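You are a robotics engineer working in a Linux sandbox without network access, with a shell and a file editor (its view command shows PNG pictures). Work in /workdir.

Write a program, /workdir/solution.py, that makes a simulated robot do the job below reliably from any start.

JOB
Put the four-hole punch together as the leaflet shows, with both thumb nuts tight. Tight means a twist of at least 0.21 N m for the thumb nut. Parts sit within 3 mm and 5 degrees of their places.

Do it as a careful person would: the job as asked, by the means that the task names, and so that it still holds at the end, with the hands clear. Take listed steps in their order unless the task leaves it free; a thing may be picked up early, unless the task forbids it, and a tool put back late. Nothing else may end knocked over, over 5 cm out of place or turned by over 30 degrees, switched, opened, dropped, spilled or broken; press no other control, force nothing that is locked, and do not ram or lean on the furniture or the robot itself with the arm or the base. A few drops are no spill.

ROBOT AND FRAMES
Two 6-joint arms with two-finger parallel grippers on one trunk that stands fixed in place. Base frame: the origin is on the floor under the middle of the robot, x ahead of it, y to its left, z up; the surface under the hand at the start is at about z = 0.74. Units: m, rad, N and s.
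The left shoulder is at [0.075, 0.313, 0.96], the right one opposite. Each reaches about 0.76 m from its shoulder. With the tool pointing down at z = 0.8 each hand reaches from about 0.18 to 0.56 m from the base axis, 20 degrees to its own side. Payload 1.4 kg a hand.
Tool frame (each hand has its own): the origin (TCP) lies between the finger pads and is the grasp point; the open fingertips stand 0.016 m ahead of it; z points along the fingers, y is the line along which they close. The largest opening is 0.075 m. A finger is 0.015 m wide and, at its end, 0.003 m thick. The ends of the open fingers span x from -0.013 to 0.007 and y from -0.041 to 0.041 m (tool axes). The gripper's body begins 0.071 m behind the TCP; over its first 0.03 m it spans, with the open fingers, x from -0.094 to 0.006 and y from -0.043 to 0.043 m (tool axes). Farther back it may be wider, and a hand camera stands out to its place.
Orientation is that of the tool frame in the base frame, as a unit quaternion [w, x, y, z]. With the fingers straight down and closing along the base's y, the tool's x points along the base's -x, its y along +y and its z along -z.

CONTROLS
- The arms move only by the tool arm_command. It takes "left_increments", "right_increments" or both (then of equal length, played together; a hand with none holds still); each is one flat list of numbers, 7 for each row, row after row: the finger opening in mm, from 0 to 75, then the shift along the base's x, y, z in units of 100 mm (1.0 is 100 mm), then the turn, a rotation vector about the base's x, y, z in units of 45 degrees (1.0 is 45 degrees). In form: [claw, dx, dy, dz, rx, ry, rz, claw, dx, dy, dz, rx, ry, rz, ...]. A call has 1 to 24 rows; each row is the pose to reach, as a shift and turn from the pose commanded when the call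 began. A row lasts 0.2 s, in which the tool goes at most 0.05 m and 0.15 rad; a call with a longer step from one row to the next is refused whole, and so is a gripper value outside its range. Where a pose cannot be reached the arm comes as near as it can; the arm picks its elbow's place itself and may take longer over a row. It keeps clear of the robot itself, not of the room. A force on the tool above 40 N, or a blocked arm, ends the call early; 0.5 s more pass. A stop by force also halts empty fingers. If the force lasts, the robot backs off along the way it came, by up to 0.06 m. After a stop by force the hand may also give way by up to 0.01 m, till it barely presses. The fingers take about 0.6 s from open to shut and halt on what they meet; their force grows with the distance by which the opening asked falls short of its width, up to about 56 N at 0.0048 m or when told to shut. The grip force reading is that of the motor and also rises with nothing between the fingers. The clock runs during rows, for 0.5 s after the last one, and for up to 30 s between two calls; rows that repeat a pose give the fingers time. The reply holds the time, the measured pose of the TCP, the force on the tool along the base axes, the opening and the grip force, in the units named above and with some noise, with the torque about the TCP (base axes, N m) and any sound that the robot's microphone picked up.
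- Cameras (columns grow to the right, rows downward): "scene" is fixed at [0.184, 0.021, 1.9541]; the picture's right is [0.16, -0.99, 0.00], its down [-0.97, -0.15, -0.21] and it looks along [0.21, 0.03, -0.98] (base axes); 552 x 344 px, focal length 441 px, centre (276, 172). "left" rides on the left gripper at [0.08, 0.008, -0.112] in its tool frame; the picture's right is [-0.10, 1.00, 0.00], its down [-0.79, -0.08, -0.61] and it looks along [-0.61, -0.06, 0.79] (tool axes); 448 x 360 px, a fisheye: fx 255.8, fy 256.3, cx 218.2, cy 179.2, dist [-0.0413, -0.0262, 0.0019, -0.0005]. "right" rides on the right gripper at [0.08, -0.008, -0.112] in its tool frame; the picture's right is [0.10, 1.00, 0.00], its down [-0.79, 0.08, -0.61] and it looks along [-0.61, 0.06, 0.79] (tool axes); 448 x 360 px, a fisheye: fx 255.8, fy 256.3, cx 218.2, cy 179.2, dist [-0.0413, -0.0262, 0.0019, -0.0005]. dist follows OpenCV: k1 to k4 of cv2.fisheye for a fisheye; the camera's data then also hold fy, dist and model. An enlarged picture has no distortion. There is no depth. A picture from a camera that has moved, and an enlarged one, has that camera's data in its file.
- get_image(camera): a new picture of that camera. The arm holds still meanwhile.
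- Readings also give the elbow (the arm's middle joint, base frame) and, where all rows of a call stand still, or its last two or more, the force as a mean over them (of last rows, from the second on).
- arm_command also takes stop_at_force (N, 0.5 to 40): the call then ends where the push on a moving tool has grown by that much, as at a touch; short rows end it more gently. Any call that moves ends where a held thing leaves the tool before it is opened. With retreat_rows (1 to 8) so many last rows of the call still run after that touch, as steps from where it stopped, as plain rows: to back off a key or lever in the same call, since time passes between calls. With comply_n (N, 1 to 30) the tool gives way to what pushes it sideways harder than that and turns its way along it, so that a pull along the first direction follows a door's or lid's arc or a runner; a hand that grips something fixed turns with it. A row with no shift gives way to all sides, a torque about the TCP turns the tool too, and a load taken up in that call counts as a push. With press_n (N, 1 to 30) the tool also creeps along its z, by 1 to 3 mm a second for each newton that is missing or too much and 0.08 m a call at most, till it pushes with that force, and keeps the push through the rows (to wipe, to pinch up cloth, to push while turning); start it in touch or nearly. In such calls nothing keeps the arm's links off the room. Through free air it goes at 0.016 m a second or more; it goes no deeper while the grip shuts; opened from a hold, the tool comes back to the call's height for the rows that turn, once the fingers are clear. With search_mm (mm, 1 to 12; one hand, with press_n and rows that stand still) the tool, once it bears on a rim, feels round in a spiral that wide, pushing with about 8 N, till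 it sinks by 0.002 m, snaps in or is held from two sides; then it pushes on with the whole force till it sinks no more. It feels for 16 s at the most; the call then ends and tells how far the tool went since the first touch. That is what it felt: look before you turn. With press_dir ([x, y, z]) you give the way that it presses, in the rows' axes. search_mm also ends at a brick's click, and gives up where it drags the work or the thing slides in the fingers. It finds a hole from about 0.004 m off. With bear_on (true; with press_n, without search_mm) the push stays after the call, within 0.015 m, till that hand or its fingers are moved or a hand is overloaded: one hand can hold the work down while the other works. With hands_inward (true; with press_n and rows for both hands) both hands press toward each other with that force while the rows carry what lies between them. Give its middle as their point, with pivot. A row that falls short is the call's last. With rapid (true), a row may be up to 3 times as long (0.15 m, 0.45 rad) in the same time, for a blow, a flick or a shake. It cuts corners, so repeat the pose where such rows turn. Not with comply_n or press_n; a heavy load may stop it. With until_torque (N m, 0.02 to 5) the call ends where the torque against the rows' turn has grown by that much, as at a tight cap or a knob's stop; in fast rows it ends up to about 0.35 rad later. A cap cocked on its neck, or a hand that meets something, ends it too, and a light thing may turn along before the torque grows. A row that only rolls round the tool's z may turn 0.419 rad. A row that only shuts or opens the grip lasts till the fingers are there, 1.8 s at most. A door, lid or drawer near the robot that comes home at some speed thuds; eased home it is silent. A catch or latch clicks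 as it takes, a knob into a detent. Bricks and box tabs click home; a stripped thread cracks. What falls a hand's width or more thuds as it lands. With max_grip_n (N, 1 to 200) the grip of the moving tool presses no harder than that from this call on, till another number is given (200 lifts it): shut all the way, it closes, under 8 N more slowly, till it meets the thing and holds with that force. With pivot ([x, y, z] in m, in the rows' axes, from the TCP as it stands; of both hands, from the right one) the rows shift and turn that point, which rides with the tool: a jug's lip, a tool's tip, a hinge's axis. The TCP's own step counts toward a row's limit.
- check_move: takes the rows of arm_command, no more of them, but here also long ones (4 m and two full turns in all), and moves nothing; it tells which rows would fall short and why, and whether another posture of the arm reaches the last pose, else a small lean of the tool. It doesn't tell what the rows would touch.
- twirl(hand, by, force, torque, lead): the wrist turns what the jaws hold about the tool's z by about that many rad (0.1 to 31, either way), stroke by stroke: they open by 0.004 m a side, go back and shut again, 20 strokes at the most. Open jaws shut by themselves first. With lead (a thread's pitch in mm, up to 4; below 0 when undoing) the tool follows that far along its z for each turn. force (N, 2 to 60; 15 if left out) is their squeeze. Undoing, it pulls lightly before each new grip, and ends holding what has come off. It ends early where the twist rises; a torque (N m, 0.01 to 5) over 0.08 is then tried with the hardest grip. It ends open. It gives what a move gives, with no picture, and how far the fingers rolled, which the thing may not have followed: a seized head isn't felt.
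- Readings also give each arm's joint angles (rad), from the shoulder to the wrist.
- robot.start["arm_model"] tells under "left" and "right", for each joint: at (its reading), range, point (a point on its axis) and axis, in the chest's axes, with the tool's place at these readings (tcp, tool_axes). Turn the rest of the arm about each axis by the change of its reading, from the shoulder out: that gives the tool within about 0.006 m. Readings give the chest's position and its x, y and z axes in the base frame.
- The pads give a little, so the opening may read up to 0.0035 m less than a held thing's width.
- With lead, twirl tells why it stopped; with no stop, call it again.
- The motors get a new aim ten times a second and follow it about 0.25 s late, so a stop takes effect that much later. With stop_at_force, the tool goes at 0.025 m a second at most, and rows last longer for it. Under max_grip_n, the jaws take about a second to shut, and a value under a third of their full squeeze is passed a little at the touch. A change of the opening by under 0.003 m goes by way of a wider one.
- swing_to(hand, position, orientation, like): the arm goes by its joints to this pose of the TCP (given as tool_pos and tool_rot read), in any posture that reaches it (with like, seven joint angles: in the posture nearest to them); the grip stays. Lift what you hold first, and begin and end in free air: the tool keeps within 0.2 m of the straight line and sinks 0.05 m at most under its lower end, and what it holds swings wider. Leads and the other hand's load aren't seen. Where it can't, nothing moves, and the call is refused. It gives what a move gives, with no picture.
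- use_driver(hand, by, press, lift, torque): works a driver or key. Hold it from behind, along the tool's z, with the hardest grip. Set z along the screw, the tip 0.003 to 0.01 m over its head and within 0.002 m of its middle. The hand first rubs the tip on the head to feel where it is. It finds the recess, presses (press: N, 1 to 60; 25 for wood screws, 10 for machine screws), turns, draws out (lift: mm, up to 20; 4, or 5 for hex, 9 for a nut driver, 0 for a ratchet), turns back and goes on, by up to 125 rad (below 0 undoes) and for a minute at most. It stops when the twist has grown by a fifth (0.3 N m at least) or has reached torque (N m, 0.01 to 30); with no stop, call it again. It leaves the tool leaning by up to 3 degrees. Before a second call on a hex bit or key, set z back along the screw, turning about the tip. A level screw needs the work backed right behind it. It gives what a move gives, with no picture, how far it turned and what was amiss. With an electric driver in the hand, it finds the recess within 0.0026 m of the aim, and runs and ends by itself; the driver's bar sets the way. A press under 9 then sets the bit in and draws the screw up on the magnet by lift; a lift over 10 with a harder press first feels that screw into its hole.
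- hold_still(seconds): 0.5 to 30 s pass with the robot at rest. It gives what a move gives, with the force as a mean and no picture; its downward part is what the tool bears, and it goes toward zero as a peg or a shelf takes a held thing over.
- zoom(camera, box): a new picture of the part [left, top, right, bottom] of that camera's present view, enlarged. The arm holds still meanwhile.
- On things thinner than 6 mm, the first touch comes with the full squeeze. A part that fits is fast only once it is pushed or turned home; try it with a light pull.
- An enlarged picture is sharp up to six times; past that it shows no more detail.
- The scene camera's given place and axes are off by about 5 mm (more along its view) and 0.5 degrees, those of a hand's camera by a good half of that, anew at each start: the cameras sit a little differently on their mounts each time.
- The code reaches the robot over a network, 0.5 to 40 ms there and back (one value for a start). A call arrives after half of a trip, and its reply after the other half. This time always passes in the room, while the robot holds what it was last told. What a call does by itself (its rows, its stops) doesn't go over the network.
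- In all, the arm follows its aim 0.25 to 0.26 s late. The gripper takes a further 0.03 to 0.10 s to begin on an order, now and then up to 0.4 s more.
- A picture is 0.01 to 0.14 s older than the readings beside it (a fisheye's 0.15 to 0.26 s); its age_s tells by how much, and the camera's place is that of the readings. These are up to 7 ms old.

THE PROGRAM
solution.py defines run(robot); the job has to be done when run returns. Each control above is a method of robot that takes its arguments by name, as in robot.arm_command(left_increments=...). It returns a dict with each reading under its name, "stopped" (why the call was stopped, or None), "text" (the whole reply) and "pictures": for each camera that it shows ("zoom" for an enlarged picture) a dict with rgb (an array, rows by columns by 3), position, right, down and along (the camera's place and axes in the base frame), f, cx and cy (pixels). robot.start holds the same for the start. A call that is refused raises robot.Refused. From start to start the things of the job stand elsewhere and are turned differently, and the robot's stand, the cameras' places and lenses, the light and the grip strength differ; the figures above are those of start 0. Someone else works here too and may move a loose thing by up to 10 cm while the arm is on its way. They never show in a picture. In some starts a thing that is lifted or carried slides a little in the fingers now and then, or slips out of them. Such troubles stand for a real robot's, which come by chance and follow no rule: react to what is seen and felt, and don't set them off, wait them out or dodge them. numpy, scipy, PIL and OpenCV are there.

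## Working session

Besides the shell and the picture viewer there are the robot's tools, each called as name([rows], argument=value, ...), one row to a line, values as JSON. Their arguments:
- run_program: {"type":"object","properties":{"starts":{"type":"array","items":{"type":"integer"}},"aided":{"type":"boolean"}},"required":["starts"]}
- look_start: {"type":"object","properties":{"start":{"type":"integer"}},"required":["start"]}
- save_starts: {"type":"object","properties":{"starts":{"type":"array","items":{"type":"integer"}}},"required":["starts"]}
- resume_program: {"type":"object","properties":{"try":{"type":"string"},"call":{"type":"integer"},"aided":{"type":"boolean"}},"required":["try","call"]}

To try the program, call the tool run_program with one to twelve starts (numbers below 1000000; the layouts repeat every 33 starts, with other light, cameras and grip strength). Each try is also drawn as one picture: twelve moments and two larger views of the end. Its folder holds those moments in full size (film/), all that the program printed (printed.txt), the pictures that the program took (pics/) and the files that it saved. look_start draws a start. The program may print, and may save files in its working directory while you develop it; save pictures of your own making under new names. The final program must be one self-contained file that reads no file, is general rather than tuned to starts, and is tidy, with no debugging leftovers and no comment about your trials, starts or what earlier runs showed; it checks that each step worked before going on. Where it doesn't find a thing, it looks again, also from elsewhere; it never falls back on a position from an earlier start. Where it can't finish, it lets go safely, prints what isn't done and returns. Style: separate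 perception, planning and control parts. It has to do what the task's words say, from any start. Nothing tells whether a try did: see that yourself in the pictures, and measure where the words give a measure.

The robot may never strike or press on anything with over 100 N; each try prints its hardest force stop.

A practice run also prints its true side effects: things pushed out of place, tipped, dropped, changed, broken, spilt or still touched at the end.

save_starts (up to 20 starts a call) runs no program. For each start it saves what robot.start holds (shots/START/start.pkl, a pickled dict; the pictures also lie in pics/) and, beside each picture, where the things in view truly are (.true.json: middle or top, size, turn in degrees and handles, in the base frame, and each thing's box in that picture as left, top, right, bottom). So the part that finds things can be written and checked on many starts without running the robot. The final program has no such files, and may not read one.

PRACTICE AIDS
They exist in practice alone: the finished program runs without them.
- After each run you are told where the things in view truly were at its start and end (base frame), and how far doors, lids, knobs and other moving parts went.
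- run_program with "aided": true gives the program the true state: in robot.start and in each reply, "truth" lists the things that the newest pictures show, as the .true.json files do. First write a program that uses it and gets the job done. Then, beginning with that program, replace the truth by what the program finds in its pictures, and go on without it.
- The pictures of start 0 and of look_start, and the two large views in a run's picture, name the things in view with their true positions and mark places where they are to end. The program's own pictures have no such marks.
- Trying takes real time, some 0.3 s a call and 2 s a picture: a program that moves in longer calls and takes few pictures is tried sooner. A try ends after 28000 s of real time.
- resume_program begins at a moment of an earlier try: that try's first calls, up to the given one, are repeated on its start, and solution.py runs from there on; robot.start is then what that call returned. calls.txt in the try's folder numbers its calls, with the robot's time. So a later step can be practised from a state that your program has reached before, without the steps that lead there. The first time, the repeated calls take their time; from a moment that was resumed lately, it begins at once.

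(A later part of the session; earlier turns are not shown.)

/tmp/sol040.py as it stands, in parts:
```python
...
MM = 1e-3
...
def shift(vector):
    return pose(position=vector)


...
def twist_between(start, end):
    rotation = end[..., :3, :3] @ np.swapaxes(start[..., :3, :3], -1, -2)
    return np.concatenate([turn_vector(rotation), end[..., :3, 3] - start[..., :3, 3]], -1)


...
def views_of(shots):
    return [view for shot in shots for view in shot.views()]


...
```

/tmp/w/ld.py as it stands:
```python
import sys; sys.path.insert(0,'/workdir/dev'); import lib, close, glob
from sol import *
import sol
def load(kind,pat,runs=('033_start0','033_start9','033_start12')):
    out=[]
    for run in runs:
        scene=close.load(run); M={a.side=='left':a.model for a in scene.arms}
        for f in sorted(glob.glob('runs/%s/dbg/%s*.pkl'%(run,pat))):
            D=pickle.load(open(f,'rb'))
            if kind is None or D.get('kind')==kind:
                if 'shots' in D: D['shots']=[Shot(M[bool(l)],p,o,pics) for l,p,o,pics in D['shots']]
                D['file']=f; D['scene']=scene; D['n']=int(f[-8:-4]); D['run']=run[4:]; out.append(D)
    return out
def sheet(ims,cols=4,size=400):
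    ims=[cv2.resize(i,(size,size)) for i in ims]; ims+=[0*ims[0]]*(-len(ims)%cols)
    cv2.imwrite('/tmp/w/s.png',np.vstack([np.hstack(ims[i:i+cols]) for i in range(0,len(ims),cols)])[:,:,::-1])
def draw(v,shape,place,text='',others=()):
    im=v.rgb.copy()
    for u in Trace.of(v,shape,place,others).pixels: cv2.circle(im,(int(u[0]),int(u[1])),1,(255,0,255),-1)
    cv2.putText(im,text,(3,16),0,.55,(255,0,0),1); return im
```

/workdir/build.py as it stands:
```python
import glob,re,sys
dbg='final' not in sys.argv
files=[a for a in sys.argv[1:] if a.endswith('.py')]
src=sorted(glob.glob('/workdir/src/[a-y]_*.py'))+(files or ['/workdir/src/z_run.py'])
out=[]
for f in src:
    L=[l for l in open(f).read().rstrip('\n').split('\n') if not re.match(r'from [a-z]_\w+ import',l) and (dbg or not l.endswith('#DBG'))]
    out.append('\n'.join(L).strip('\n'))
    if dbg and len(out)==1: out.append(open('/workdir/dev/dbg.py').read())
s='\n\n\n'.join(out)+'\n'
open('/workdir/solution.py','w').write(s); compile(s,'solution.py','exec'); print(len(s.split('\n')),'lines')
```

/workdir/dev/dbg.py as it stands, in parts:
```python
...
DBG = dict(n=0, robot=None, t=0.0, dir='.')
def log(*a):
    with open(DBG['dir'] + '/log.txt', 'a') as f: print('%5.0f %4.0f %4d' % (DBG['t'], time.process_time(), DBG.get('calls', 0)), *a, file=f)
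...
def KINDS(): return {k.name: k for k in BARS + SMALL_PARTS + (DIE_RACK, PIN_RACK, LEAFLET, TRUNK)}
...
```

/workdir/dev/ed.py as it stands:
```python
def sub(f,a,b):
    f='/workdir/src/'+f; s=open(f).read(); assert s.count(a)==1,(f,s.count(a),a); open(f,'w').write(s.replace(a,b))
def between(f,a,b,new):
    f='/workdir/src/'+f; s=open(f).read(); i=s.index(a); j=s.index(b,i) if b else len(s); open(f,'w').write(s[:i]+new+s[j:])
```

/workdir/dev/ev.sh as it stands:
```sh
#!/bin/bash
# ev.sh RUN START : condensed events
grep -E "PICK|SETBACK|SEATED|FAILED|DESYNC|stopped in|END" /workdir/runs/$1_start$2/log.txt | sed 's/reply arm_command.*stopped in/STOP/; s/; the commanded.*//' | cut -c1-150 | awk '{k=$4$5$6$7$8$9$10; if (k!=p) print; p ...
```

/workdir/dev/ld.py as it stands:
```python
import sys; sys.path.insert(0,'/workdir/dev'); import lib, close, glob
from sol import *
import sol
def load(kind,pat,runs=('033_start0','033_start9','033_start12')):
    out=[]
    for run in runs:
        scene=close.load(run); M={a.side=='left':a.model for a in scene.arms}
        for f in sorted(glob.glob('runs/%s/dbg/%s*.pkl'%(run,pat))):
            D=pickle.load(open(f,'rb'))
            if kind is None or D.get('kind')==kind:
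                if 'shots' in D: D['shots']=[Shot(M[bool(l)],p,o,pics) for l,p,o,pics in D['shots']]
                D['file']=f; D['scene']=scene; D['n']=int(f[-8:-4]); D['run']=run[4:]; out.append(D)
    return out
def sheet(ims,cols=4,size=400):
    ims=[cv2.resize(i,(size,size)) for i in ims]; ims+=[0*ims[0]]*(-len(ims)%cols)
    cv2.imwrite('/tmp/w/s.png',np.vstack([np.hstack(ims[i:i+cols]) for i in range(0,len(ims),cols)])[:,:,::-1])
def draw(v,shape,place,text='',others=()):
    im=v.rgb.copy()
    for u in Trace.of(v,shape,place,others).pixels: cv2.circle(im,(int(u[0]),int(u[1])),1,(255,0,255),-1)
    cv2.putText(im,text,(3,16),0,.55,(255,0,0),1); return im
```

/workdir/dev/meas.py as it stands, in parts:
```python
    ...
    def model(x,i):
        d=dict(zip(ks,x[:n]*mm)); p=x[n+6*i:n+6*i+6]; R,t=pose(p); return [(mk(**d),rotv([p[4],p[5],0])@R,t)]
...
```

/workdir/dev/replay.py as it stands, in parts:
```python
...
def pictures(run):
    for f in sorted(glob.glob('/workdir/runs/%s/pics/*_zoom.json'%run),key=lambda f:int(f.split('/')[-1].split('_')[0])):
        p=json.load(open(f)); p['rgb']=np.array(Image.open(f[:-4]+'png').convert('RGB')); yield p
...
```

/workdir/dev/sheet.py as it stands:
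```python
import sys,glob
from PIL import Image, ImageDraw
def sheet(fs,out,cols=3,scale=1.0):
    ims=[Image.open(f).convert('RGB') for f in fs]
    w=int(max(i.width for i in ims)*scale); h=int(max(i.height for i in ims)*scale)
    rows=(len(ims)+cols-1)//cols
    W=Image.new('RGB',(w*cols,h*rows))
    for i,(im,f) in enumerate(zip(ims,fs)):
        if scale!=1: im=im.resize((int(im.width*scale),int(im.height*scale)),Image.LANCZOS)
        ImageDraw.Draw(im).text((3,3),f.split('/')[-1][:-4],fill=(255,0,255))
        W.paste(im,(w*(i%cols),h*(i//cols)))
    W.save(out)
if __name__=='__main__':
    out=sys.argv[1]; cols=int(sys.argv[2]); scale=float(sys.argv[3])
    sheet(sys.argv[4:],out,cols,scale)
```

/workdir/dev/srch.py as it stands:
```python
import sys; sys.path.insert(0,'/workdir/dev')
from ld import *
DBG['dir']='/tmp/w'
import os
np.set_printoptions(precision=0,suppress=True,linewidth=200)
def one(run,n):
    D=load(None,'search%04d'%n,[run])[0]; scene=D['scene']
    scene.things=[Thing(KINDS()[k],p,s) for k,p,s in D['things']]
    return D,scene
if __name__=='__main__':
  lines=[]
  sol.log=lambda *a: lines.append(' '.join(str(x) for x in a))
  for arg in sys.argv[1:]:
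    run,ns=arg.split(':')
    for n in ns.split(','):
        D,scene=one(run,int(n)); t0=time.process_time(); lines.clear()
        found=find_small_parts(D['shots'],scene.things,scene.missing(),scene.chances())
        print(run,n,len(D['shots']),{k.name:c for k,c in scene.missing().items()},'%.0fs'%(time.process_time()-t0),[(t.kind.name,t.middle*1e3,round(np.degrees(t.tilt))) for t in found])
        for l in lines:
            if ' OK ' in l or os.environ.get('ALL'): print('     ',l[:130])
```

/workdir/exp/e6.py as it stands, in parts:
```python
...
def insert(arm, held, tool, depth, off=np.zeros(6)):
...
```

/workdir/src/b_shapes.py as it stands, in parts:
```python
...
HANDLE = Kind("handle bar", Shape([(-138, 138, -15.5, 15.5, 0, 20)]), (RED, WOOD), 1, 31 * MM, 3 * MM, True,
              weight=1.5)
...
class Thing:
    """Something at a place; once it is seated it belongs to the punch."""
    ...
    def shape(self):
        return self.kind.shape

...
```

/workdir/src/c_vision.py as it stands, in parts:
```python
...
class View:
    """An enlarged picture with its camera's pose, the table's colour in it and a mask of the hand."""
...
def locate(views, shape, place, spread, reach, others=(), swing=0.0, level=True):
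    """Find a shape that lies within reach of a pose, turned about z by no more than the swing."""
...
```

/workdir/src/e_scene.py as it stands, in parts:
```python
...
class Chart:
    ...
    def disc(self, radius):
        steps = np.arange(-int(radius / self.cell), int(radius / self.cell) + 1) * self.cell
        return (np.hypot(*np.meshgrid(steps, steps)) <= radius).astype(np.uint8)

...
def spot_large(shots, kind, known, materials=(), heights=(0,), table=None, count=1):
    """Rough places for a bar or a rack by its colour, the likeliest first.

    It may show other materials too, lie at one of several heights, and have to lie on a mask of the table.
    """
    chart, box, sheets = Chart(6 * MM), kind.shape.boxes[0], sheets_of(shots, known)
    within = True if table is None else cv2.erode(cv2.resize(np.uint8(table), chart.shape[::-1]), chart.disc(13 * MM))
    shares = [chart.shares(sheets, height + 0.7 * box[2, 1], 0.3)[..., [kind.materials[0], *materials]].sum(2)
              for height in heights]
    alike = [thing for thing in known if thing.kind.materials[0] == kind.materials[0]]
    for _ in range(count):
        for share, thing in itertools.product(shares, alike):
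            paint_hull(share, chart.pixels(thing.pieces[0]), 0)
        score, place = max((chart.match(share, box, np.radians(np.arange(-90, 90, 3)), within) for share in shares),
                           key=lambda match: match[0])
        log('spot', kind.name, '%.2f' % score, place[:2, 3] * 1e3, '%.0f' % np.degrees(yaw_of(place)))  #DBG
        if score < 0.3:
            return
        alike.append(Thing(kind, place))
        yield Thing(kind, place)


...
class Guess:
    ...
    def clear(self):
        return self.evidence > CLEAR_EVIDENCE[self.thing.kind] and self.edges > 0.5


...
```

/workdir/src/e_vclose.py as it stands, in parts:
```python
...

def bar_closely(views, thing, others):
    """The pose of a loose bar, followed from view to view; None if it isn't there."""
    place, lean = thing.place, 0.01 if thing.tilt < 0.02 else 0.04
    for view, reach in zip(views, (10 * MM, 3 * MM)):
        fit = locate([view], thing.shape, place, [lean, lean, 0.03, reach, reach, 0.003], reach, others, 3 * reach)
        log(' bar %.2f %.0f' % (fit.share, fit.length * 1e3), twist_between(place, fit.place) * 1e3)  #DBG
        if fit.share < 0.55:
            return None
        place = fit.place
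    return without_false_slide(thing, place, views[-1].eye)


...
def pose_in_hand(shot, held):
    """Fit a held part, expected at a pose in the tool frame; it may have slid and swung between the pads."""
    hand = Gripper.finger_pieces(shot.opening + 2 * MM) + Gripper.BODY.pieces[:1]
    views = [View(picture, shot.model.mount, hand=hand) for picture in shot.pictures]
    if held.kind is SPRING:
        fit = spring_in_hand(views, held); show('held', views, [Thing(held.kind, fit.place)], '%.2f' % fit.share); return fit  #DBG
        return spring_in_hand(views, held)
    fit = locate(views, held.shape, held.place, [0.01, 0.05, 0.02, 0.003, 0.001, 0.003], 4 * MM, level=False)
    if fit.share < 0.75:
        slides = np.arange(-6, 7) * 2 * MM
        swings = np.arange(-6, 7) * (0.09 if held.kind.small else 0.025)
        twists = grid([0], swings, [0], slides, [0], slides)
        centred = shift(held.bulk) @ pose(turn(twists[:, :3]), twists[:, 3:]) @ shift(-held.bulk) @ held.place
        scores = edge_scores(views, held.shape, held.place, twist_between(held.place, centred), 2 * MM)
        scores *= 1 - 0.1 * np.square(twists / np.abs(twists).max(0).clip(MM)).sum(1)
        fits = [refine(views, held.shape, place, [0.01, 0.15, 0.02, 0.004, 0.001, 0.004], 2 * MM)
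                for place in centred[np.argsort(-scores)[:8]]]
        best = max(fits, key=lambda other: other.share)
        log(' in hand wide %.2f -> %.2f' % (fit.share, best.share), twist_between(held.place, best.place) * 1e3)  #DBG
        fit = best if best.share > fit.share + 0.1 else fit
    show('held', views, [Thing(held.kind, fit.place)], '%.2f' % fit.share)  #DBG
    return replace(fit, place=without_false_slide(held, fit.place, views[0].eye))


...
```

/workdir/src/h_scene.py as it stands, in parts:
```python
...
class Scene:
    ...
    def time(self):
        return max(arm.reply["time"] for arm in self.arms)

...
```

View /tmp/w/s.png

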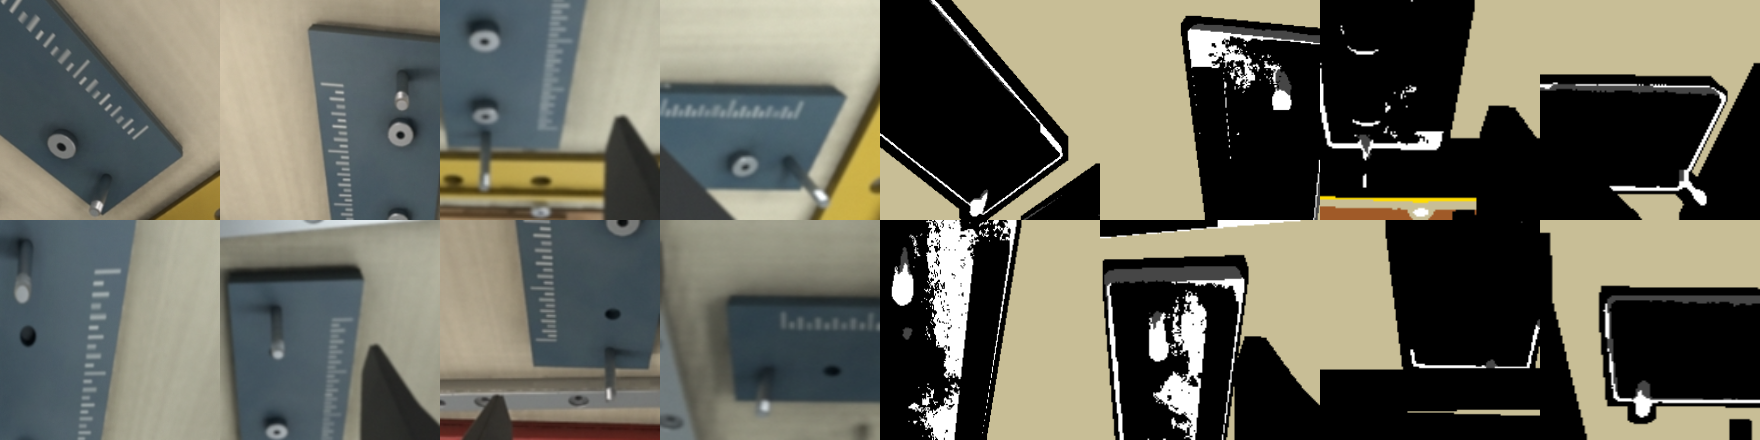

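```bash
cd /workdir && cat > /tmp/w/e.py <<'E'
import sys; sys.path.insert(0,'/workdir/dev')
from ed import *
sub('e_scene.py','chart.disc(13 * MM))\n    shares','chart.disc(37 * MM))\n    shares')
sub('e_vclose.py','''def bar_closely(views, thing, others):''','''def by_its_holes(views, bar, fit, spread, others=()):
    """Better a poor fit of a bar with holes by trying it anywhere along its length."""
    if fit.share > 0.8 or bar.kind.small or not len(bar.shape.rims):
        return fit
    starts = bar.place @ shift(np.outer(np.arange(-10, 11) * 6 * MM, [1, 0, 0]))
    other = max((locate(views, bar.shape, start, spread, 5 * MM, others, level=False) for start in starts),
                key=lambda some: some.share)
    log(' holes %.2f -> %.2f' % (fit.share, other.share), twist_between(bar.place, other.place) * 1e3)  #DBG
    return other if other.share > max(0.7, fit.share + 0.1) else fit


def bar_closely(views, thing, others):''')
sub('e_vclose.py','''        fit = locate([view], thing.shape, place, [lean, lean, 0.03, reach, reach, 0.003], reach, others, 3 * reach)
''','''        spread = [lean, lean, 0.03, reach, reach, 0.003]
        fit = locate([view], thing.shape, place, spread, reach, others, 3 * reach)
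        fit = by_its_holes([view], Thing(thing.kind, fit.place), fit, spread, others)
''')
sub('e_vclose.py','''        fit = best if best.share > fit.share + 0.1 else fit
''','''        fit = best if best.share > fit.share + 0.1 else fit
        fit = by_its_holes(views, held, fit, [0.01, 0.1, 0.02, 0.004, 0.001, 0.004])
''')
E
python3 /tmp/w/e.py && python3 build.py
cat > /tmp/w/a.py <<'E'
import sys; sys.path.insert(0,'/workdir/dev')
from srch import *
np.set_printoptions(precision=1)
L=[]
sol.log=lambda *a:L.append(' '.join(str(x) for x in a))
sol.show=lambda *a:0
K=KINDS(); ims=[]
for run in sorted(glob.glob('runs/043_start*')):
  for kind in ('paper bed','guide bar'):
    for D in load(kind,'pre',[run[5:]]):
        L.clear(); t0=time.process_time(); vs=views_of(D['shots'])
        p=bar_closely(vs,Thing(K[kind],D['place']),[])
        if any('holes' in l for l in L):
            print(D['file'][9:],'%.1fs'%(time.process_time()-t0),L)
            if p is not None: ims.append(draw(vs[-1],K[kind].shape,p,D['run']+str(D['n'])))
    for D in load(kind,'held',[run[5:]]):
        if run.endswith('52') and D['n']>102: continue
        L.clear(); t0=time.process_time()
        f=pose_in_hand(D['shots'][0],Thing(K[kind],D['place']))
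        if any('holes' in l for l in L):
            print(D['file'][9:],'%.1fs'%(time.process_time()-t0),L[1:])
            s=D['shots'][0]; ims.append(draw(View(s.pictures[0],s.model.mount),K[kind].shape,f.place,D['run']+' %d %.2f'%(D['n'],f.share)))
sheet(ims[:15],5,340)
E
OMP_NUM_THREADS=1 python3 /tmp/w/a.py | cut -c1-330
```

```text
3494 lines
start34/dbg/pre0033.pkl 0.4s [' bar 0.94 1590 [23.5  8.2  2.1 -1.   4.6  2.8]', ' holes 0.79 -> 0.80 [ 2.3 -2.6 -0.1  0.1 -0.   0.1]', ' bar 0.79 1379 [ 4.4 -1.9 -2.8  1.4 -0.8 -0.2]']
start34/dbg/held0038.pkl 0.5s [' holes 0.75 -> 0.75 [ 6.   5.  -1.2  0.3  0.1 -0.1]']
start34/dbg/held0039.pkl 0.5s [' holes 0.73 -> 0.73 [ 4.9  5.3 -1.   0.3  0.1  0. ]']
start34/dbg/held0040.pkl 0.5s [' holes 0.74 -> 0.74 [ 5.5  5.4 -2.   0.3  0.1 -0.1]']
start34/dbg/held0042.pkl 0.5s [' holes 0.73 -> 0.73 [ 9.3  1.9 -1.   0.4 -0.  -0.3]']
start34/dbg/pre0060.pkl 0.3s [' bar 0.98 910 [-0.1 -3.1  3.6  0.5  1.  -1. ]', ' holes 0.17 -> 0.39 [ -0.2   0.8  -6.9 -61.    0.1  -2.1]', ' bar 0.17 837 [ 0.4  1.1 -4.6 -2.1 -6.1 -1.3]']
start49/dbg/pre0041.pkl 0.4s [' bar 0.84 1534 [ 4.   0.3 -0.4  0.3  1.6  2.2]', ' holes 0.05 -> 0.10 [  0.5  -4.2   8.5 -55.2   5.    8.2]', ' bar 0.05 1465 [ 0.1  0.6 -1.9  0.4  3.9 -0.6]']
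start52/dbg/held0066.pkl 0.4s [' holes 0.74 -> 0.74 [-6.3 -7.5  2.7 -0.1 -0.1 -0.1]']
start52/dbg/pre0088.pkl 0.3s [' bar 0.97 755 [ 0.  -8.8  0.6  2.2  2.5 -2.8]', ' holes 0.23 -> 0.20 [-0.   0.1  0.7  2.  -0.  -2. ]', ' bar 0.23 756 [ 0.  -0.  -3.9  0.7  1.2  0.1]']
start52/dbg/pre0091.pkl 0.5s [' holes 0.46 -> 0.63 [ 18.6 203.9  -4.8   0.9  32.2  -1.1]', ' bar 0.46 1456 [-36.5 116.8 -13.5  -6.8  -7.9  -5.8]']
start52/dbg/pre0092.pkl 0.5s [' holes 0.45 -> 0.48 [ 27.6  27.8   5.9  -0.9 -28.6  -0.8]', ' bar 0.45 1442 [ 34.2 119.8   6.5   6.5   7.   -0.8]']
start52/dbg/pre0095.pkl 0.4s [' holes 0.67 -> 0.97 [ 15.7  31.    0.1 -21.9  -0.7  -2.9]', ' bar 0.97 725 [  1.4 -13.1  -4.1 -11.8  -7.5 -11.7]', ' bar 0.96 701 [20.5  6.4 -2.2 -0.8 -0.2  0.4]']
start52/dbg/pre0096.pkl 0.4s [' holes 0.74 -> 0.97 [ -3.3  32.5  -0.7 -33.3  -1.4  -2.2]', ' bar 0.97 941 [  9.9  20.   -0.2 -23.2  -1.   -8.1]', ' bar 0.96 706 [29.4  2.6  0.4 -0.6  1.1  0.2]']
start52/dbg/held0097.pkl 0.5s [' holes 0.67 -> 0.89 [ -1.6  22.1   0.5  29.1   0.  -16.5]']
start52/dbg/held0099.pkl 0.5s [' holes 0.68 -> 0.85 [ -1.8  -1.6  -1.8  31.5   0.2 -18.6]']
start52/dbg/held0101.pkl 0.5s [' holes 0.62 -> 0.88 [ -2.2  37.1  -1.3  31.5   1.7 -16.2]']
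start52/dbg/held0102.pkl 0.5s [' holes 0.57 -> 0.89 [ -4.2  31.8  -7.7  34.7   3.  -14.9]']
start55/dbg/pre0033.pkl 0.5s [' bar 0.84 1533 [14.7 -1.   2.6 -1.6  3.9  1.5]', ' holes 0.79 -> 0.79 [-0.1 -0.3 -0.   0.   0.  -0. ]', ' bar 0.79 1467 [ 1.1 -0.6 -0.6 -0.  -0.2  0.1]']
start57/dbg/held0041.pkl 0.5s [' holes 0.73 -> 0.73 [-13.7   0.9   1.9   0.3   0.   -0.7]']
start57/dbg/held0042.pkl 0.5s [' holes 0.73 -> 0.73 [-15.2  -7.    3.5   0.2   0.1  -0.7]']
```

View /tmp/w/s.png

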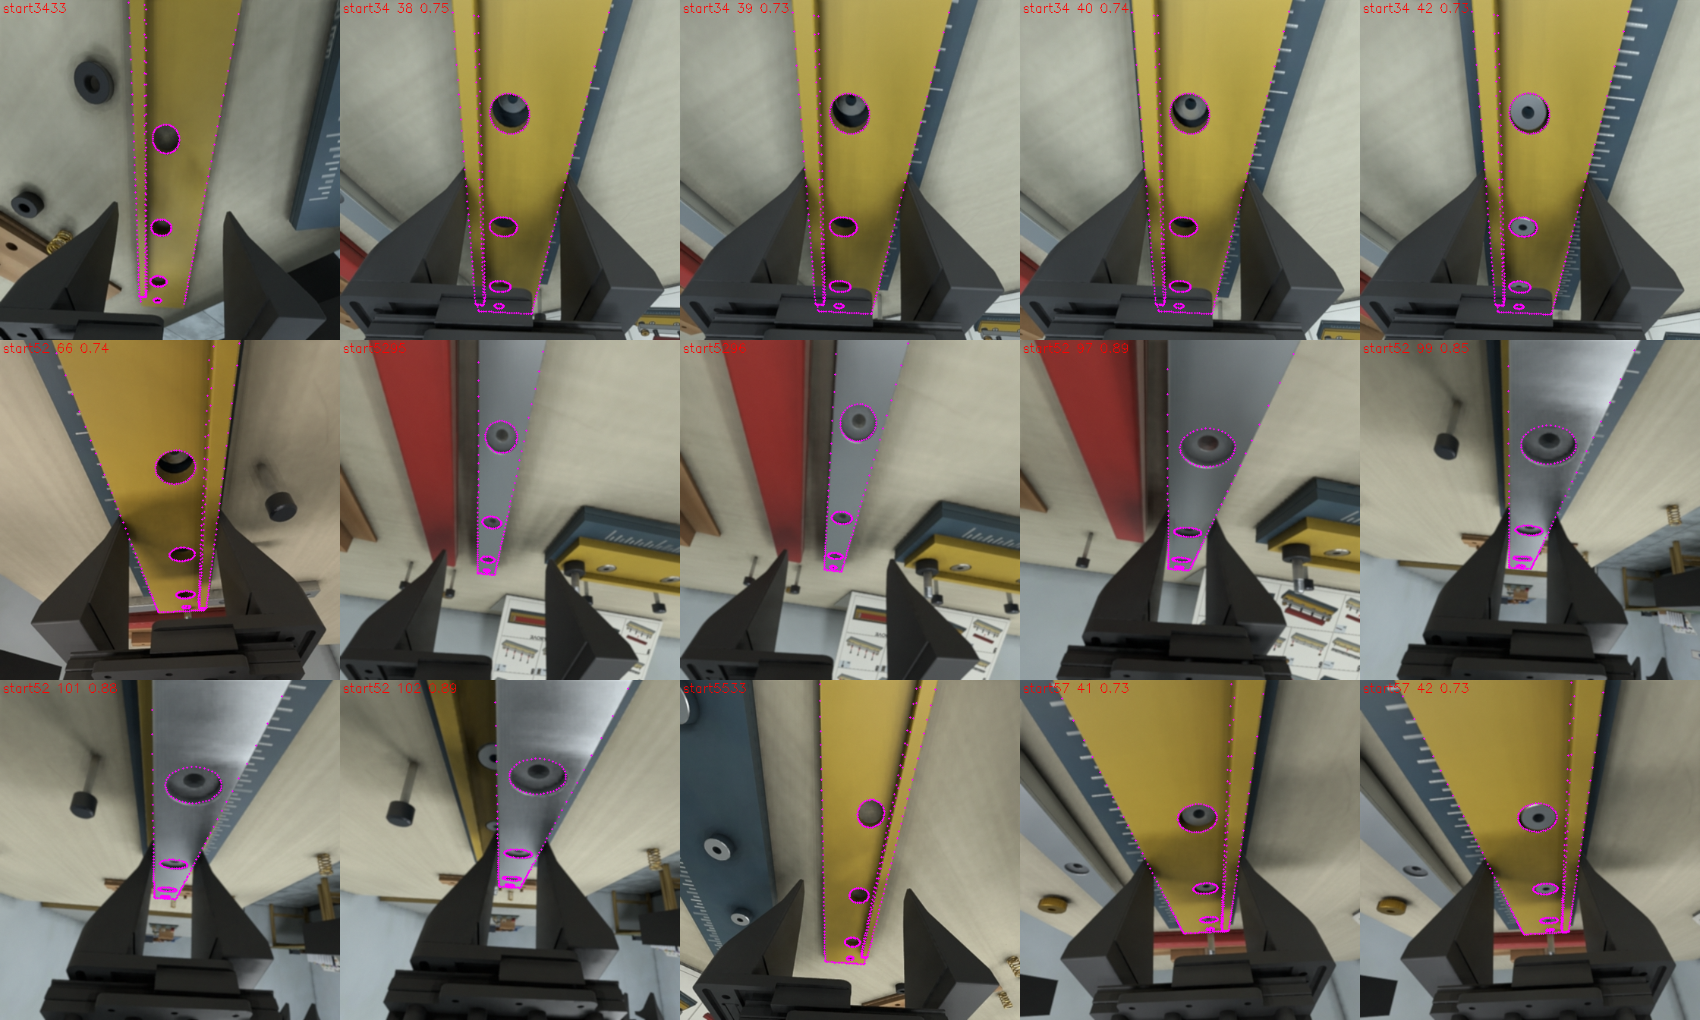

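```bash
cd /workdir && dev/ev.sh 043 46 | cut -c1-130; awk '/PICK handle/{f=1} f' runs/043_start46/log.txt | cut -c1-150 | grep -v "in hand wide\|LAG" | head -90
```

```text
   67   19  108 PICK die left [486.7 310.  749.1] tilt 0 cost 3.3 pitch 23 elbow 1.56 final
  121   20  131 PICK die left [563.7 145.4 748.5] tilt 0 cost 5.1 pitch 30 elbow 1.12 final
  159   21  154 PICK die left [590.5 218.2 753.9] tilt 0 cost 9.1 pitch 45 elbow 1.23 final
  212   23  181 PICK die left [658.  190.5 749. ] tilt 0 cost 7.1 pitch 45 elbow 0.94 relay
  224   25  189 SETBACK the die lies differently
  229   26  192 PICK die left [753.6 204.7 748.8] tilt 0 cost -6.6 pitch 53 elbow 0.47 rake
  255   27  206 PICK die left [739.2 205.7 748.5] tilt 0 cost -9.5 pitch 50 elbow 0.49 rake
  266   29  211 SETBACK the die lies differently
  273   29  214 PICK die left [747.  205.  749.1] tilt 91 cost 50.9 pitch 55 elbow 0.39 rake
  299   31  228 PICK die left [710.3 222.8 749.3] tilt 91 cost -11.5 pitch 40 elbow 0.44 rake
  310   32  236 SETBACK the die lies differently
  316   33  239 PICK die left [738.  211.2 748.5] tilt 0 cost -8.7 pitch 45 elbow 0.57 rake
  327   33  244 SETBACK the die lies differently
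  334   34  247 PICK die left [739.7 210.9 749.4] tilt 93 cost 53.5 pitch 55 elbow 0.41 rake
  360   37  261 PICK die left [723.9 209.7 750.3] tilt 80 cost -5.6 pitch 45 elbow 0.43 rake
  373   39  266 SETBACK the die lies differently
  380   40  269 PICK die left [727.2 207.5 749.6] tilt 94 cost 52.5 pitch 55 elbow 0.41 rake
  407   42  284 PICK die left [708.2 219.9 749.1] tilt 90 cost -9.9 pitch 50 elbow 0.53 rake
  436   44  298 PICK die left [690.1 227.8 752.7] tilt 138 cost 43.2 pitch 33 elbow 0.67 relay
  448   45  303 SETBACK the die lies differently
  454   45  306 PICK die left [697.  229.2 749.7] tilt 92 cost -11.8 pitch 45 elbow 0.42 rake
  481   47  320 PICK die left [682.  232.1 749. ] tilt 90 cost -13.2 pitch 45 elbow 0.46 rake
  509   50  335 PICK die left [667.7 240.2 749.1] tilt 91 cost -14.0 pitch 40 elbow 0.62 rake
  537   54  349 PICK die left [652.1 249.2 749.2] tilt 86 cost -16.1 pitch 35 elbow 0.51 rake
  569   61  364 PICK die left [621.5 270.7 750.7] tilt 91 cost 14.4 pitch 31 elbow 0.73 relay
  588   62  372 SETBACK the die lies differently
  594   63  375 PICK die left [641.7 266.4 749.4] tilt 93 cost 17.0 pitch 33 elbow 0.60 relay
  602   64  379 SETBACK the die lies differently
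  609   65  382 PICK die left [637.7 262.  749. ] tilt 90 cost 14.6 pitch 30 elbow 0.71 relay
  646   65  401 PICK die right [310.  -84.  748.5] tilt 0 cost 0.9 pitch 0 elbow 1.62 final
  700   67  428 PICK paper bed left [488.8  82.7 749.2] tilt 0 cost 6.8 pitch 23 elbow 1.19 relay
  738   67  447 PICK paper bed right [293.   60.  749.2] tilt 0 cost 1.1 pitch 0 elbow 1.06 final
  797   69  482 PICK collar left [420.1 340.8 746.9] tilt 0 cost 3.4 pitch 15 elbow 1.73 final
  836   71  504 PICK collar left [371.6 271.5 749. ] tilt 0 cost 7.9 pitch 8 elbow 1.91 relay
  842   71  508 SETBACK the collar lies differently
  847   72  511 PICK collar left [373.8 271.5 749.8] tilt 23 cost 7.7 pitch 25 elbow 1.95 relay
  879   73  529 PICK collar right [318. -70. 746.] tilt 0 cost 2.1 pitch 0 elbow 1.54 final
  920   74  551 PICK guide bar right [ 501.4 -371.9  748. ] tilt 0 cost 1.3 pitch 8 elbow 1.08 final
  963   76  579 PICK thumb nut right [ 436.8 -531.2  752. ] tilt 0 cost 2.6 pitch 0 elbow 1.33 final
 1221   78  682   STOP row 11 (right hand): the held thing left the tool
 1246   78  703 DESYNC [-12.9  22.2   7.4  -4.2   3.   -2.6] [-0.2  0.2  2.   0.1  0.5  0.6] [-0.2  0.2  2.   0.2  0.5  0.6]
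 1247   79  705 PICK thumb nut right [ 590.1 -607.   752.3] tilt 33 cost 14.0 pitch 42 elbow 0.80 relay
 1274   80  721 PICK thumb nut right [ 344.  -358.   746.5] tilt 0 cost 5.1 pitch 8 elbow 1.96 final
 1438   81  790   STOP row 15 (right hand): the torque grew by the amount asked
 1464   82  809 DESYNC [-15.6  14.1   3.5  -3.2   0.6  -3. ] [ 0.7  0.4  1.7  0.1 -0.1 -0.1] [ 0.7  0.4  1.7  0.1 -0.1 -0.1]
 1465   82  811 PICK spring right [ 358.1 -128.1  753.1] tilt 0 cost 1.0 pitch 0 elbow 1.54 final
 1505   84  835 PICK spring left [385.8 205.3 757.4] tilt 0 cost 3.2 pitch 22 elbow 1.98 final
 1562   88  863 PICK spring right [419.4 152.  756. ] tilt 0 cost 4.2 pitch 30 elbow 0.84 final
 1607   90  888 PICK spring left [697. 248. 754.] tilt 0 cost 10.1 pitch 45 elbow 0.58 final
 1624   92  897 SETBACK the spring lies differently
 1630   93  900 PICK spring left [693.8 273.8 748.4] tilt 93 cost 41.3 pitch 35 elbow 0.45 rake
 1658   94  915 PICK spring left [670.5 265.8 753. ] tilt 0 cost 7.9 pitch 38 elbow 0.63 final
 1666   96  919 SETBACK the spring lies differently
 1674   97  922 PICK spring left [675.8 265.5 747.4] tilt 90 cost 41.6 pitch 35 elbow 0.54 rake
 1703   99  937 PICK spring left [640.  275.5 749.2] tilt 82 cost 18.3 pitch 23 elbow 0.43 relay
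 1740  100  955 PICK spring right [330. -70. 753.] tilt 0 cost 1.2 pitch 0 elbow 1.49 final
 1789  102  981 PICK pin right [ 307.  -152.8  765.4] tilt 0 cost 1.0 pitch 0 elbow 1.81 final
 1831  103 1007 PICK pin right [ 307.4 -587.9  767. ] tilt 0 cost 1.2 pitch 8 elbow 1.45 final
 1872  105 1032 PICK pin right [ 587.3 -193.6  764.5] tilt 0 cost 2.9 pitch 22 elbow 0.85 final
 1925  107 1060 PICK pin right [ 658.5 -425.   764.5] tilt 0 cost 6.2 pitch 37 elbow 0.74 final
 1970  108 1086 PICK handle bar right [ 440.8 -454.3  750. ] tilt 0 cost 1.4 pitch 0 elbow 1.13 final
 2220  113 1207 END peak 236
 1970  108 1086 PICK handle bar right [ 440.8 -454.3  750. ] tilt 0 cost 1.4 pitch 0 elbow 1.13 final
 1976  108 1090  bar 0.99 626 [-0.1  9.8 -0.8 -2.  -0.1  2.8]
 1976  108 1090  bar 0.98 543 [-0.4 11.4  3.2 -1.3  0.2 -0.8]
 1976  108 1090  delta [-0.5 21.1  2.4 -3.3  0.1  2.1] no truth
 1983  108 1093  closed 0.0318 52.8 miss [0.8 2.9 0.8 0.8 0.2 1.4]
 1985  108 1095  held [-0.8  0.   7.6] [ 0.1 -8.4  0.8 -0.   0.   1.1] 1.00 no truth
 1992  108 1097 balance [ 0.   0.6 -0.4 -3.  -2.6 -1.6] weight [1.3 1.7 0.2]
 1992  109 1098  ref 0.69 3480 [ 5.9 -2.9  1.2  0.4 -1.4 -1.5]
 1995  109 1100  held [-0.7  0.   8.7] [ -0.9 -15.2   0.1   0.8  -0.4  -2.7] 1.00 no truth
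 1998  109 1103  held [ 0.3 -0.4  6. ] [-0.1 -2.1  0.7  0.  -0.  -0.4] 1.00 no truth
 1998  109 1103   gap [10.4  9.8] [-4.7 -2.  -2.6  1.2 -7.1 10.1] [0.1, 1.3, 3.6]
 2000  109 1104   sound [4.4 3.8] ray [ -9.2  44.9 -88.9] slide [ 0. -0.]
 2004  109 1105   settled [-2.  -0.1  0.2 -1.2 -0.4 11.4]
 2005  109 1107  held [ 0.3 -0.4  6. ] [-2.  -1.8  1.8  0.1 -1.  -4.5] 1.00 no truth
 2005  109 1107   gap [10.8  9.8] [-4.3 -3.3 -1.6 -1.3 -1.4 10.3] [0.4, 0.0, 4.8]
 2018  109 1111  held [ 0.4 -1.4  1.5] [-0.1 10.4 -3.4  0.  -0.1 -0.8] 1.00 no truth
 2018  109 1111   gap [5.1 5. ] [-4.5 -0.5 -4.4 -0.6 -1.1  5. ] [2.4, 0.8, 2.8]
 2019  109 1113  held [ 0.4 -1.4  1.5] [-0.4  5.8 -1.7 -0.   0.6  2.2] 1.00 no truth
 2024  109 1114   settled [-3.2  0.9 -4.5  2.7 -0.5 12.5]
 2025  109 1116  held [ 0.4 -1.4  1.5] [-0.5 -8.7  0.2  0.  -0.3 -1.5] 1.00 no truth
 2025  109 1116   gap [10.7 10.1] [-5.9 -1.9 -1.6  3.6 -0.7 10.4] [1.1, 1.3, 7.1]
 2037  109 1120  held [ 0.4 -1.4  1.5] [ 0.6 -2.  -0.7  0.1 -1.2 -5.8] 1.00 no truth
 2037  109 1120   gap [16.9 17. ] [-5.2  0.3 -3.7 -0.3  0.6 17. ] [0.5, 1.1, 2.6]
 2039  109 1122  held [ 0.6 -2.6 -4.3] [ 0.9 -2.3  0.2  0.  -0.3 -1.4] 1.00 no truth
 2043  109 1123   settled [-19.    6.1  -0.8  -5.7  -2.4  16.8]
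 2044  109 1125  held [ 0.6 -2.6 -4.3] [-0.1  8.   1.1  0.1  3.1 -4.3] 1.00 no truth
 2044  109 1125   gap [13.5 22. ] [-37.1  26.9   1.   -7.   -2.4  17.7] [0.1, 0.3, 6.2]
 2057  109 1129  held [ 0.5  0.6 -8.6] [-0.2  6.1 -0.2  1.6 -0.1  1.9] 1.00 no truth
 2057  109 1129   gap [14.3 21. ] [-22.9  21.2   0.9  -7.4  -2.9  17.7] [-1.2, 0.7, 4.3]
 2063  109 1131 balance [-3.3  3.  -3.6  3.1  0.2  2.6] weight [0.7 2.9 2.9]
 2063  110 1132  ref 0.70 3272 [ 4.4 -0.2  4.   0.1  0.6 -3.3]
 2066  110 1134  held [ 0.5  0.6 -8.6] [ 0.6 25.8 -8.5  0.  -3.6  1.9] 1.00 no truth
 2069  110 1137  held [ 0.3 -3.1 -6.8] [ 0.1 -1.3  0.8 -0.  -0.7 -3.2] 0.97 no truth
 2069  110 1137   gap [16.5 26. ] [ 22.6  29.6 -31.6  -2.2   4.4  21.3] [0.0, 2.2, 11.6]
 2070  110 1138   sound [10.5 20. ] ray [ -7.7  47.9 -87.4] slide [ 0. -0.]
 2075  110 1139   settled [ 4.5  5.  -0.6  5.   0.5 10.4]
 2076  110 1141  held [ 0.3 -3.1 -6.8] [ -0.7 -24.    5.4   0.9  -1.1  -5.3] 1.00 no truth
 2076  110 1141   gap [13.4 11. ] [-3.3 -7.6 -5.9  1.5 -1.2 12.2] [1.5, 2.7, 5.7]
 2088  110 1145  held [  1.4  -4.2 -12. ] [  0.3 -13.9   3.9   0.1  -0.6  -2.4] 1.00 no truth
 2088  110 1145   gap [17.8 11.5] [ -7.9 -20.1  -1.2   2.9   0.   14.6] [-1.0, -0.2, 2.7]
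 2090  110 1147  held [  1.6  -4.7 -14.4] [ -0.2 -11.    1.9   0.8   0.7   3.2] 1.00 no truth
 2094  110 1148   settled [ -7.3 -14.   -0.1  -7.5  -1.9  14. ]
 2096  110 1150  held [  2.5  -4.  -11.3] [ -0.3 -68.4   9.5   0.4  -0.8  -3.7] 1.00 no truth
 2096  110 1150   gap [26.7 -2.5] [-28.1 -92.3 -11.1  -7.   -6.6  12.2] [-0.4, -0.7, 3.9]
 2108  110 1154  held [  3.6  -4.8 -14.9] [-0.3 16.6  3.6  1.5  2.2  0.4] 1.00 no truth
 2108  110 1154   gap [18.6 10.8] [-19.7 -24.7  -1.2  -4.5  -5.5  14.7] [-1.8, -0.7, 1.5]
 2110  110 1156  held [  3.6  -4.8 -14.9] [ -1.4 -40.9   6.9   1.4  -0.6  -2.9] 0.96 no truth
 2114  110 1157   settled [-31.6  -7.9  -0.8   0.5  -6.3  22.2]
 2116  110 1159  held [  5.4  -5.4 -17.7] [ -0.3 -34.8  16.3  -0.5   4.3   1.7] 1.00 no truth
 2116  110 1159   gap [26.2 11.2] [-42.8 -47.3 -16.8   1.4  -4.2  18.7] [1.9, 1.8, 13.1]
 2128  110 1163  held [  5.2  -1.1 -15.9] [  1.5  60.1 -10.3   0.2   0.5   6.2] 0.91 no truth
 2128  110 1163   gap [ 6.1 21.9] [-23.6  49.8  12.5   0.   -3.8  14. ] [-1.6, -2.1, 3.7]
 2139  110 1166 balance [ 5.9 -1.  -3.1  3.2  1.7 -0.2] weight [ 1.8  2.6 -1.4]
 2139  111 1167  ref 0.78 2567 [  4.2   0.2  -8.   -1.6   1.6 -13.5]
 2142  111 1169  held [ 4.8 -0.6 -9.9] [ -0.5 -66.7 -10.3   1.3  -4.5  -6.2] 1.00 no truth
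 2145  111 1172  held [  6.8  -5.2 -15.9] [  1.3 -79.3  -5.7   1.7  -1.1  -6.2] 1.00 no truth
 2145  111 1172   gap [29.7 42.9] [ 30.9 -41.5  11.1  -7.8  -4.3  36.3] [-1.7, -0.5, 9.3]
 2147  111 1173   sound [23.7 36.9] ray [  6.7 -29.5 -95.3] slide [-0.  0.]
 2151  111 1174   settled [ 1.2 -2.5  1.3 11.4 -0.1 12.2]
 2153  111 1176  held [  9.3  -6.2 -21.9] [ 0.7 -6.7 -3.   1.2 -0.5 -3.1] 1.00 no truth
 2153  111 1176   gap [ 9.9 12.9] [10.3 -9.2  5.8  9.5 -0.5 11.4] [-0.2, 0.8, 3.5]
 2165  111 1180  held [ 10.5  -6.8 -25. ] [ 1.8 20.7 -5.   1.5  0.   0.3] 1.00 no truth
 2165  111 1180   gap [10.6 12.1] [ 4.6 -5.1 -4.8  8.6  0.5 11.3] [1.0, -1.2, 3.5]
 2166  111 1182  held [ 10.5  -6.8 -25. ] [-0.   6.1 -2.9 -0.9  0.7  3.3] 1.00 no truth
 2171  111 1183   settled [  2.8  -0.    2.5 -14.7  -1.1  12.3]
 2172  111 1185  held [  9.6  -6.1 -21.7] [ 0.7  3.2 -0.7  2.  -0.4 -1.6] 1.00 no truth
 2172  111 1185   gap [8.4 8. ] [  9.6   1.2  -0.1 -14.6  -0.4   8.2] [-0.3, -0.4, 3.6]
 2184  111 1189  held [  9.6  -6.1 -21.7] [ 0.2 -0.6 -0.1  1.3 -0.7 -3.3] 1.00 no truth
 2184  111 1189   gap [9.1 7.4] [  8.3   5.6   1.6 -12.9   1.2   8.3] [1.1, 0.9, 3.6]
 2186  111 1191  held [  9.6  -6.1 -21.7] [-0.  -4.8 -0.  -1.1  0.8  4. ] 1.00 no truth
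 2190  111 1192   settled [ 1.4 -0.7  5.7 -4.  -0.5 13.1]
 2192  111 1194  held [  8.5  -5.3 -17.8] [ 0.6 -9.1  1.1  1.8 -0.4 -1.5] 1.00 no truth
 2192  111 1194   gap [3.8 3.6] [-0.4  0.7  3.1 -3.3 -1.7  3.7] [-0.7, -0.2, 3.2]
 2204  111 1198  held [  8.5  -5.3 -17.8] [-0.6 -9.4  2.3  1.6 -0.3 -0.9] 1.00 no truth
 2204  111 1198   gap [-0.8 -2.4] [-4.5  4.9  3.8 -3.7 -2.3 -1.6] [1.2, 0.2, 3.6]
 2208  111 1202  ray 0.47 -> 0.85 [  1.2  -2.7   2.4  -2.2  -3.5 -12.7]
 2208  111 1202  ref 0.85 670 [  0.9  -7.8   0.    2.6  -5.4 -18.2]
 2212  112 1204  slid 0.32 -> 0.32 [-0.  3. -0.]
 2212  112 1204  ray 0.32 -> 0.53 [-5.9 -9.  -0.9 -1.9  0.7 -5.9]
 2212  112 1204  ref 0.53 3513 [-4.3 -3.8 -8.3 -5.4  4.6 -7.7]
 2212  112 1204  seat wide 0.77 -> 0.77 [-1.5  9.8  5.6  3.2  0.2 -3.3] [-7.5 11.   7.1  3.8 -1.3 -2.3]
 2212  112 1204  done handle bar 229 2 0.77 [-1.5  9.8  5.6  3.2  0.2 -3.3] False no truth
 2216  112 1206  ray 0.82 -> 0.84 [ 7.8 -4.   6.1  0.3 -0.  -0. ]
 2216  113 1206  ref 0.84 3474 [30.5 -6.8 14.3  5.1 -1.2 -7.8]
 2216  113 1206  seat wide 0.65 -> 0.65 [-2.4 -8.9 -1.8  0.5 -0.1  1.2] [-2.4 -8.9 -1.8  0.5 -0.1  1.2]
 2216  113 1206  done handle bar 231 3 0.65 [-2.4 -8.9 -1.8  0.5 -0.1  1.2] True no truth
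 2216  113 1206 SEATED handle bar
 2220  113 1207 END peak 236
 2220  113 1207 CHECKPOINT end call 1207
```

```bash
cd /workdir && cat > /tmp/w/a.py <<'E'
import sys; sys.path.insert(0,'/workdir/dev')
from srch import *
np.set_printoptions(precision=1)
L=[]
sol.log=lambda *a:L.append(' '.join(str(x) for x in a))
sol.show=lambda *a:0
K=KINDS(); fs=[]
for run in sorted(glob.glob('runs/043_start*')):
    Ds=load('handle bar','held',[run[5:]])
    print(run,[D['n'] for D in Ds])
    for D in (Ds[:8] if run.endswith('46') else Ds[-1:]):
        fs.append(run+'/dbg/%04d_held.jpg'%D['n'])
    for D in Ds[:10]:
        f=pose_in_hand(D['shots'][0],Thing(HANDLE,D['place']))
        print('   ',D['n'],'%.2f %.0f'%(f.share,f.length*1e3),Thing(HANDLE,f.place).middle*1e3,twist_between(Ds[0]['place'],f.place)[:3]*1e3)
import sheet as S
S.sheet(fs,'/tmp/w/s.png',6,0.68)
E
OMP_NUM_THREADS=1 python3 /tmp/w/a.py | cut -c1-130
```

```text
runs/043_start32 [156, 158, 159, 160]
    156 1.00 387 [-0.1  0.   9.9] [ 1.4 -5.6  4.5]
    158 0.98 385 [-0.5 -0.2  8.8] [ 0.7 -6.5  3.6]
    159 0.97 391 [-0.5 -0.2  8.8] [ 2.2 -6.1  2.5]
    160 0.88 363 [-0.5 -0.3  8.8] [ 0.5 -7.3  3.9]
runs/043_start33 [158, 160, 161, 162, 163, 164, 165, 166, 167, 168, 169]
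    158 0.93 376 [-0.5  0.2 10.3] [ 0.6 -3.2 -2.3]
    160 0.98 394 [-0.8  0.1  9.8] [  2.1 -10.5  -0.3]
    161 0.97 397 [-0.7  0.1  9.8] [ 1.8 -9.9 -0.7]
    162 0.98 398 [-0.7  0.1  9.9] [ 1.8 -9.1 -0.9]
    163 0.98 374 [-0.8  0.1  9.8] [ 1.9 -5.6  0.1]
    164 0.97 385 [-0.8  0.1  9.8] [ 1.8 -5.2  0.6]
    165 0.98 383 [-0.8  0.1  9.8] [ 2.  -5.  -0.1]
    166 0.98 382 [-0.8  0.1  9.9] [ 2.  -3.6  0.2]
    167 0.94 411 [-0.2  0.2  9.9] [ 1.   0.9 -0.1]
    168 0.98 395 [-0.8  0.1  9.9] [ 2.1 -3.9  0. ]
runs/043_start34 [165, 167, 168, 169]
    165 1.00 218 [-0.4  0.1  8. ] [ 0.2  4.6 -0.5]
    167 0.96 231 [-0.7  0.3  5.8] [ 0.6 23.5  3.8]
    168 1.00 225 [ 1.  -0.1  7. ] [-0.3 14.5  5. ]
    169 0.92 216 [-0.6 -0.1  7.2] [-0.1 25.9  2.6]
runs/043_start41 []
runs/043_start43 [149, 151, 152, 153]
    149 1.00 308 [-0.2  0.3 12.8] [-0.6 -5.9  6.4]
    151 0.99 305 [ 1.   0.  11.1] [-1.2 -7.4  5.7]
    152 0.98 324 [-0.2  0.3 12.4] [ -0.6 -13.6   7.2]
    153 0.98 315 [ 0.2 -0.  10.9] [ -1.3 -10.9   6.4]
runs/043_start44 [170, 172, 173, 174]
    170 1.00 268 [ 0.2  0.2 10. ] [ 0.3  9.9 -5.3]
    172 0.99 261 [1.9 0.2 8.9] [ 0.1  2.2 -6.2]
    173 1.00 257 [1.1 0.2 9. ] [ 0.3 -9.9 -3.4]
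    174 0.99 256 [ 2.4 -0.2  7.1] [ 0.8 -0.7 -5.4]
runs/043_start46 [193, 195, 196, 197, 198, 199, 200, 201, 202, 203, 204, 206, 207, 208, 209, 210, 211, 212, 213, 214, 215, 217, 21
    193 1.00 212 [-0.7  0.   8.7] [ 0.1 -8.4  0.8]
    195 1.00 194 [ 0.3 -0.4  6. ] [ -0.8 -23.6   0.9]
    196 1.00 178 [ 0.3 -0.4  5.6] [ -1.  -25.7   1.6]
    197 1.00 178 [ 0.4 -1.4  1.5] [ -2.8 -25.4   2.8]
    198 1.00 168 [ 0.3 -1.5  0.7] [ -2.9 -15.   -0.6]
    199 1.00 182 [ 0.3 -0.8  3.7] [ -3.1 -19.5   1.1]
    200 1.00 169 [ 0.5 -1.7  0. ] [ -3.3 -34.1   3. ]
    201 1.00 165 [ 0.6 -2.6 -4.3] [ -2.2 -27.4   2.1]
    202 1.00 154 [ 0.6 -2.9 -5.7] [ -1.3 -29.7   2.2]
    203 1.00 121 [ 0.5  0.6 -8.6] [ -2.3 -19.4   3.2]
runs/043_start49 [165, 167, 168, 169]
    165 1.00 284 [0.2 0.2 9.4] [ 0.1  8.6 -2.8]
    167 0.92 261 [-0.3 -0.4  7.5] [-0.8 -0.7  0.9]
    168 0.97 304 [-0.1  0.1  9.4] [-0.  31.9 -2.9]
    169 0.91 281 [ 0.6 -0.3  7.7] [-0.5 22.3 -0.1]
runs/043_start52 []
runs/043_start55 [162, 164, 165, 166]
    162 1.00 241 [-0.4  0.1 11.3] [ 0.2 -7.5 -0. ]
    164 1.00 232 [-0.7 -0.3  9.3] [-0.8 -8.5  0.1]
    165 1.00 239 [-0.7 -0.3  9.3] [-0.8 -7.4 -0. ]
    166 1.00 238 [-0.7 -0.3  9.3] [-0.8 -7.1 -0.1]
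runs/043_start57 [164, 166, 167, 168, 169]
    164 0.98 398 [-0.3  0.2 10.7] [ 0.5 -9.2  5.2]
    166 0.97 367 [-0.8 -0.1  9.5] [ -0.2 -10.6   3.8]
    167 0.96 365 [-0.7 -0.1  9.6] [  0.1 -10.7   4.2]
    168 0.96 365 [-0.8 -0.2  9.5] [-0.3 -9.8  4.3]
    169 0.97 365 [-0.8 -0.2  9.5] [-0.3 -9.3  4.5]
runs/043_start61 [155, 157, 158, 159]
    155 1.00 289 [-1.1  0.2 10. ] [0.5 4.5 1.7]
    157 0.97 274 [-1.6 -0.2  7.7] [-0.3 -4.7  2.5]
    158 0.97 282 [-0.3  0.2  8.6] [ 0.6 -8.8  3. ]
    159 0.99 269 [-0.7 -0.2  7.2] [-0.3 -5.1  2.1]
```

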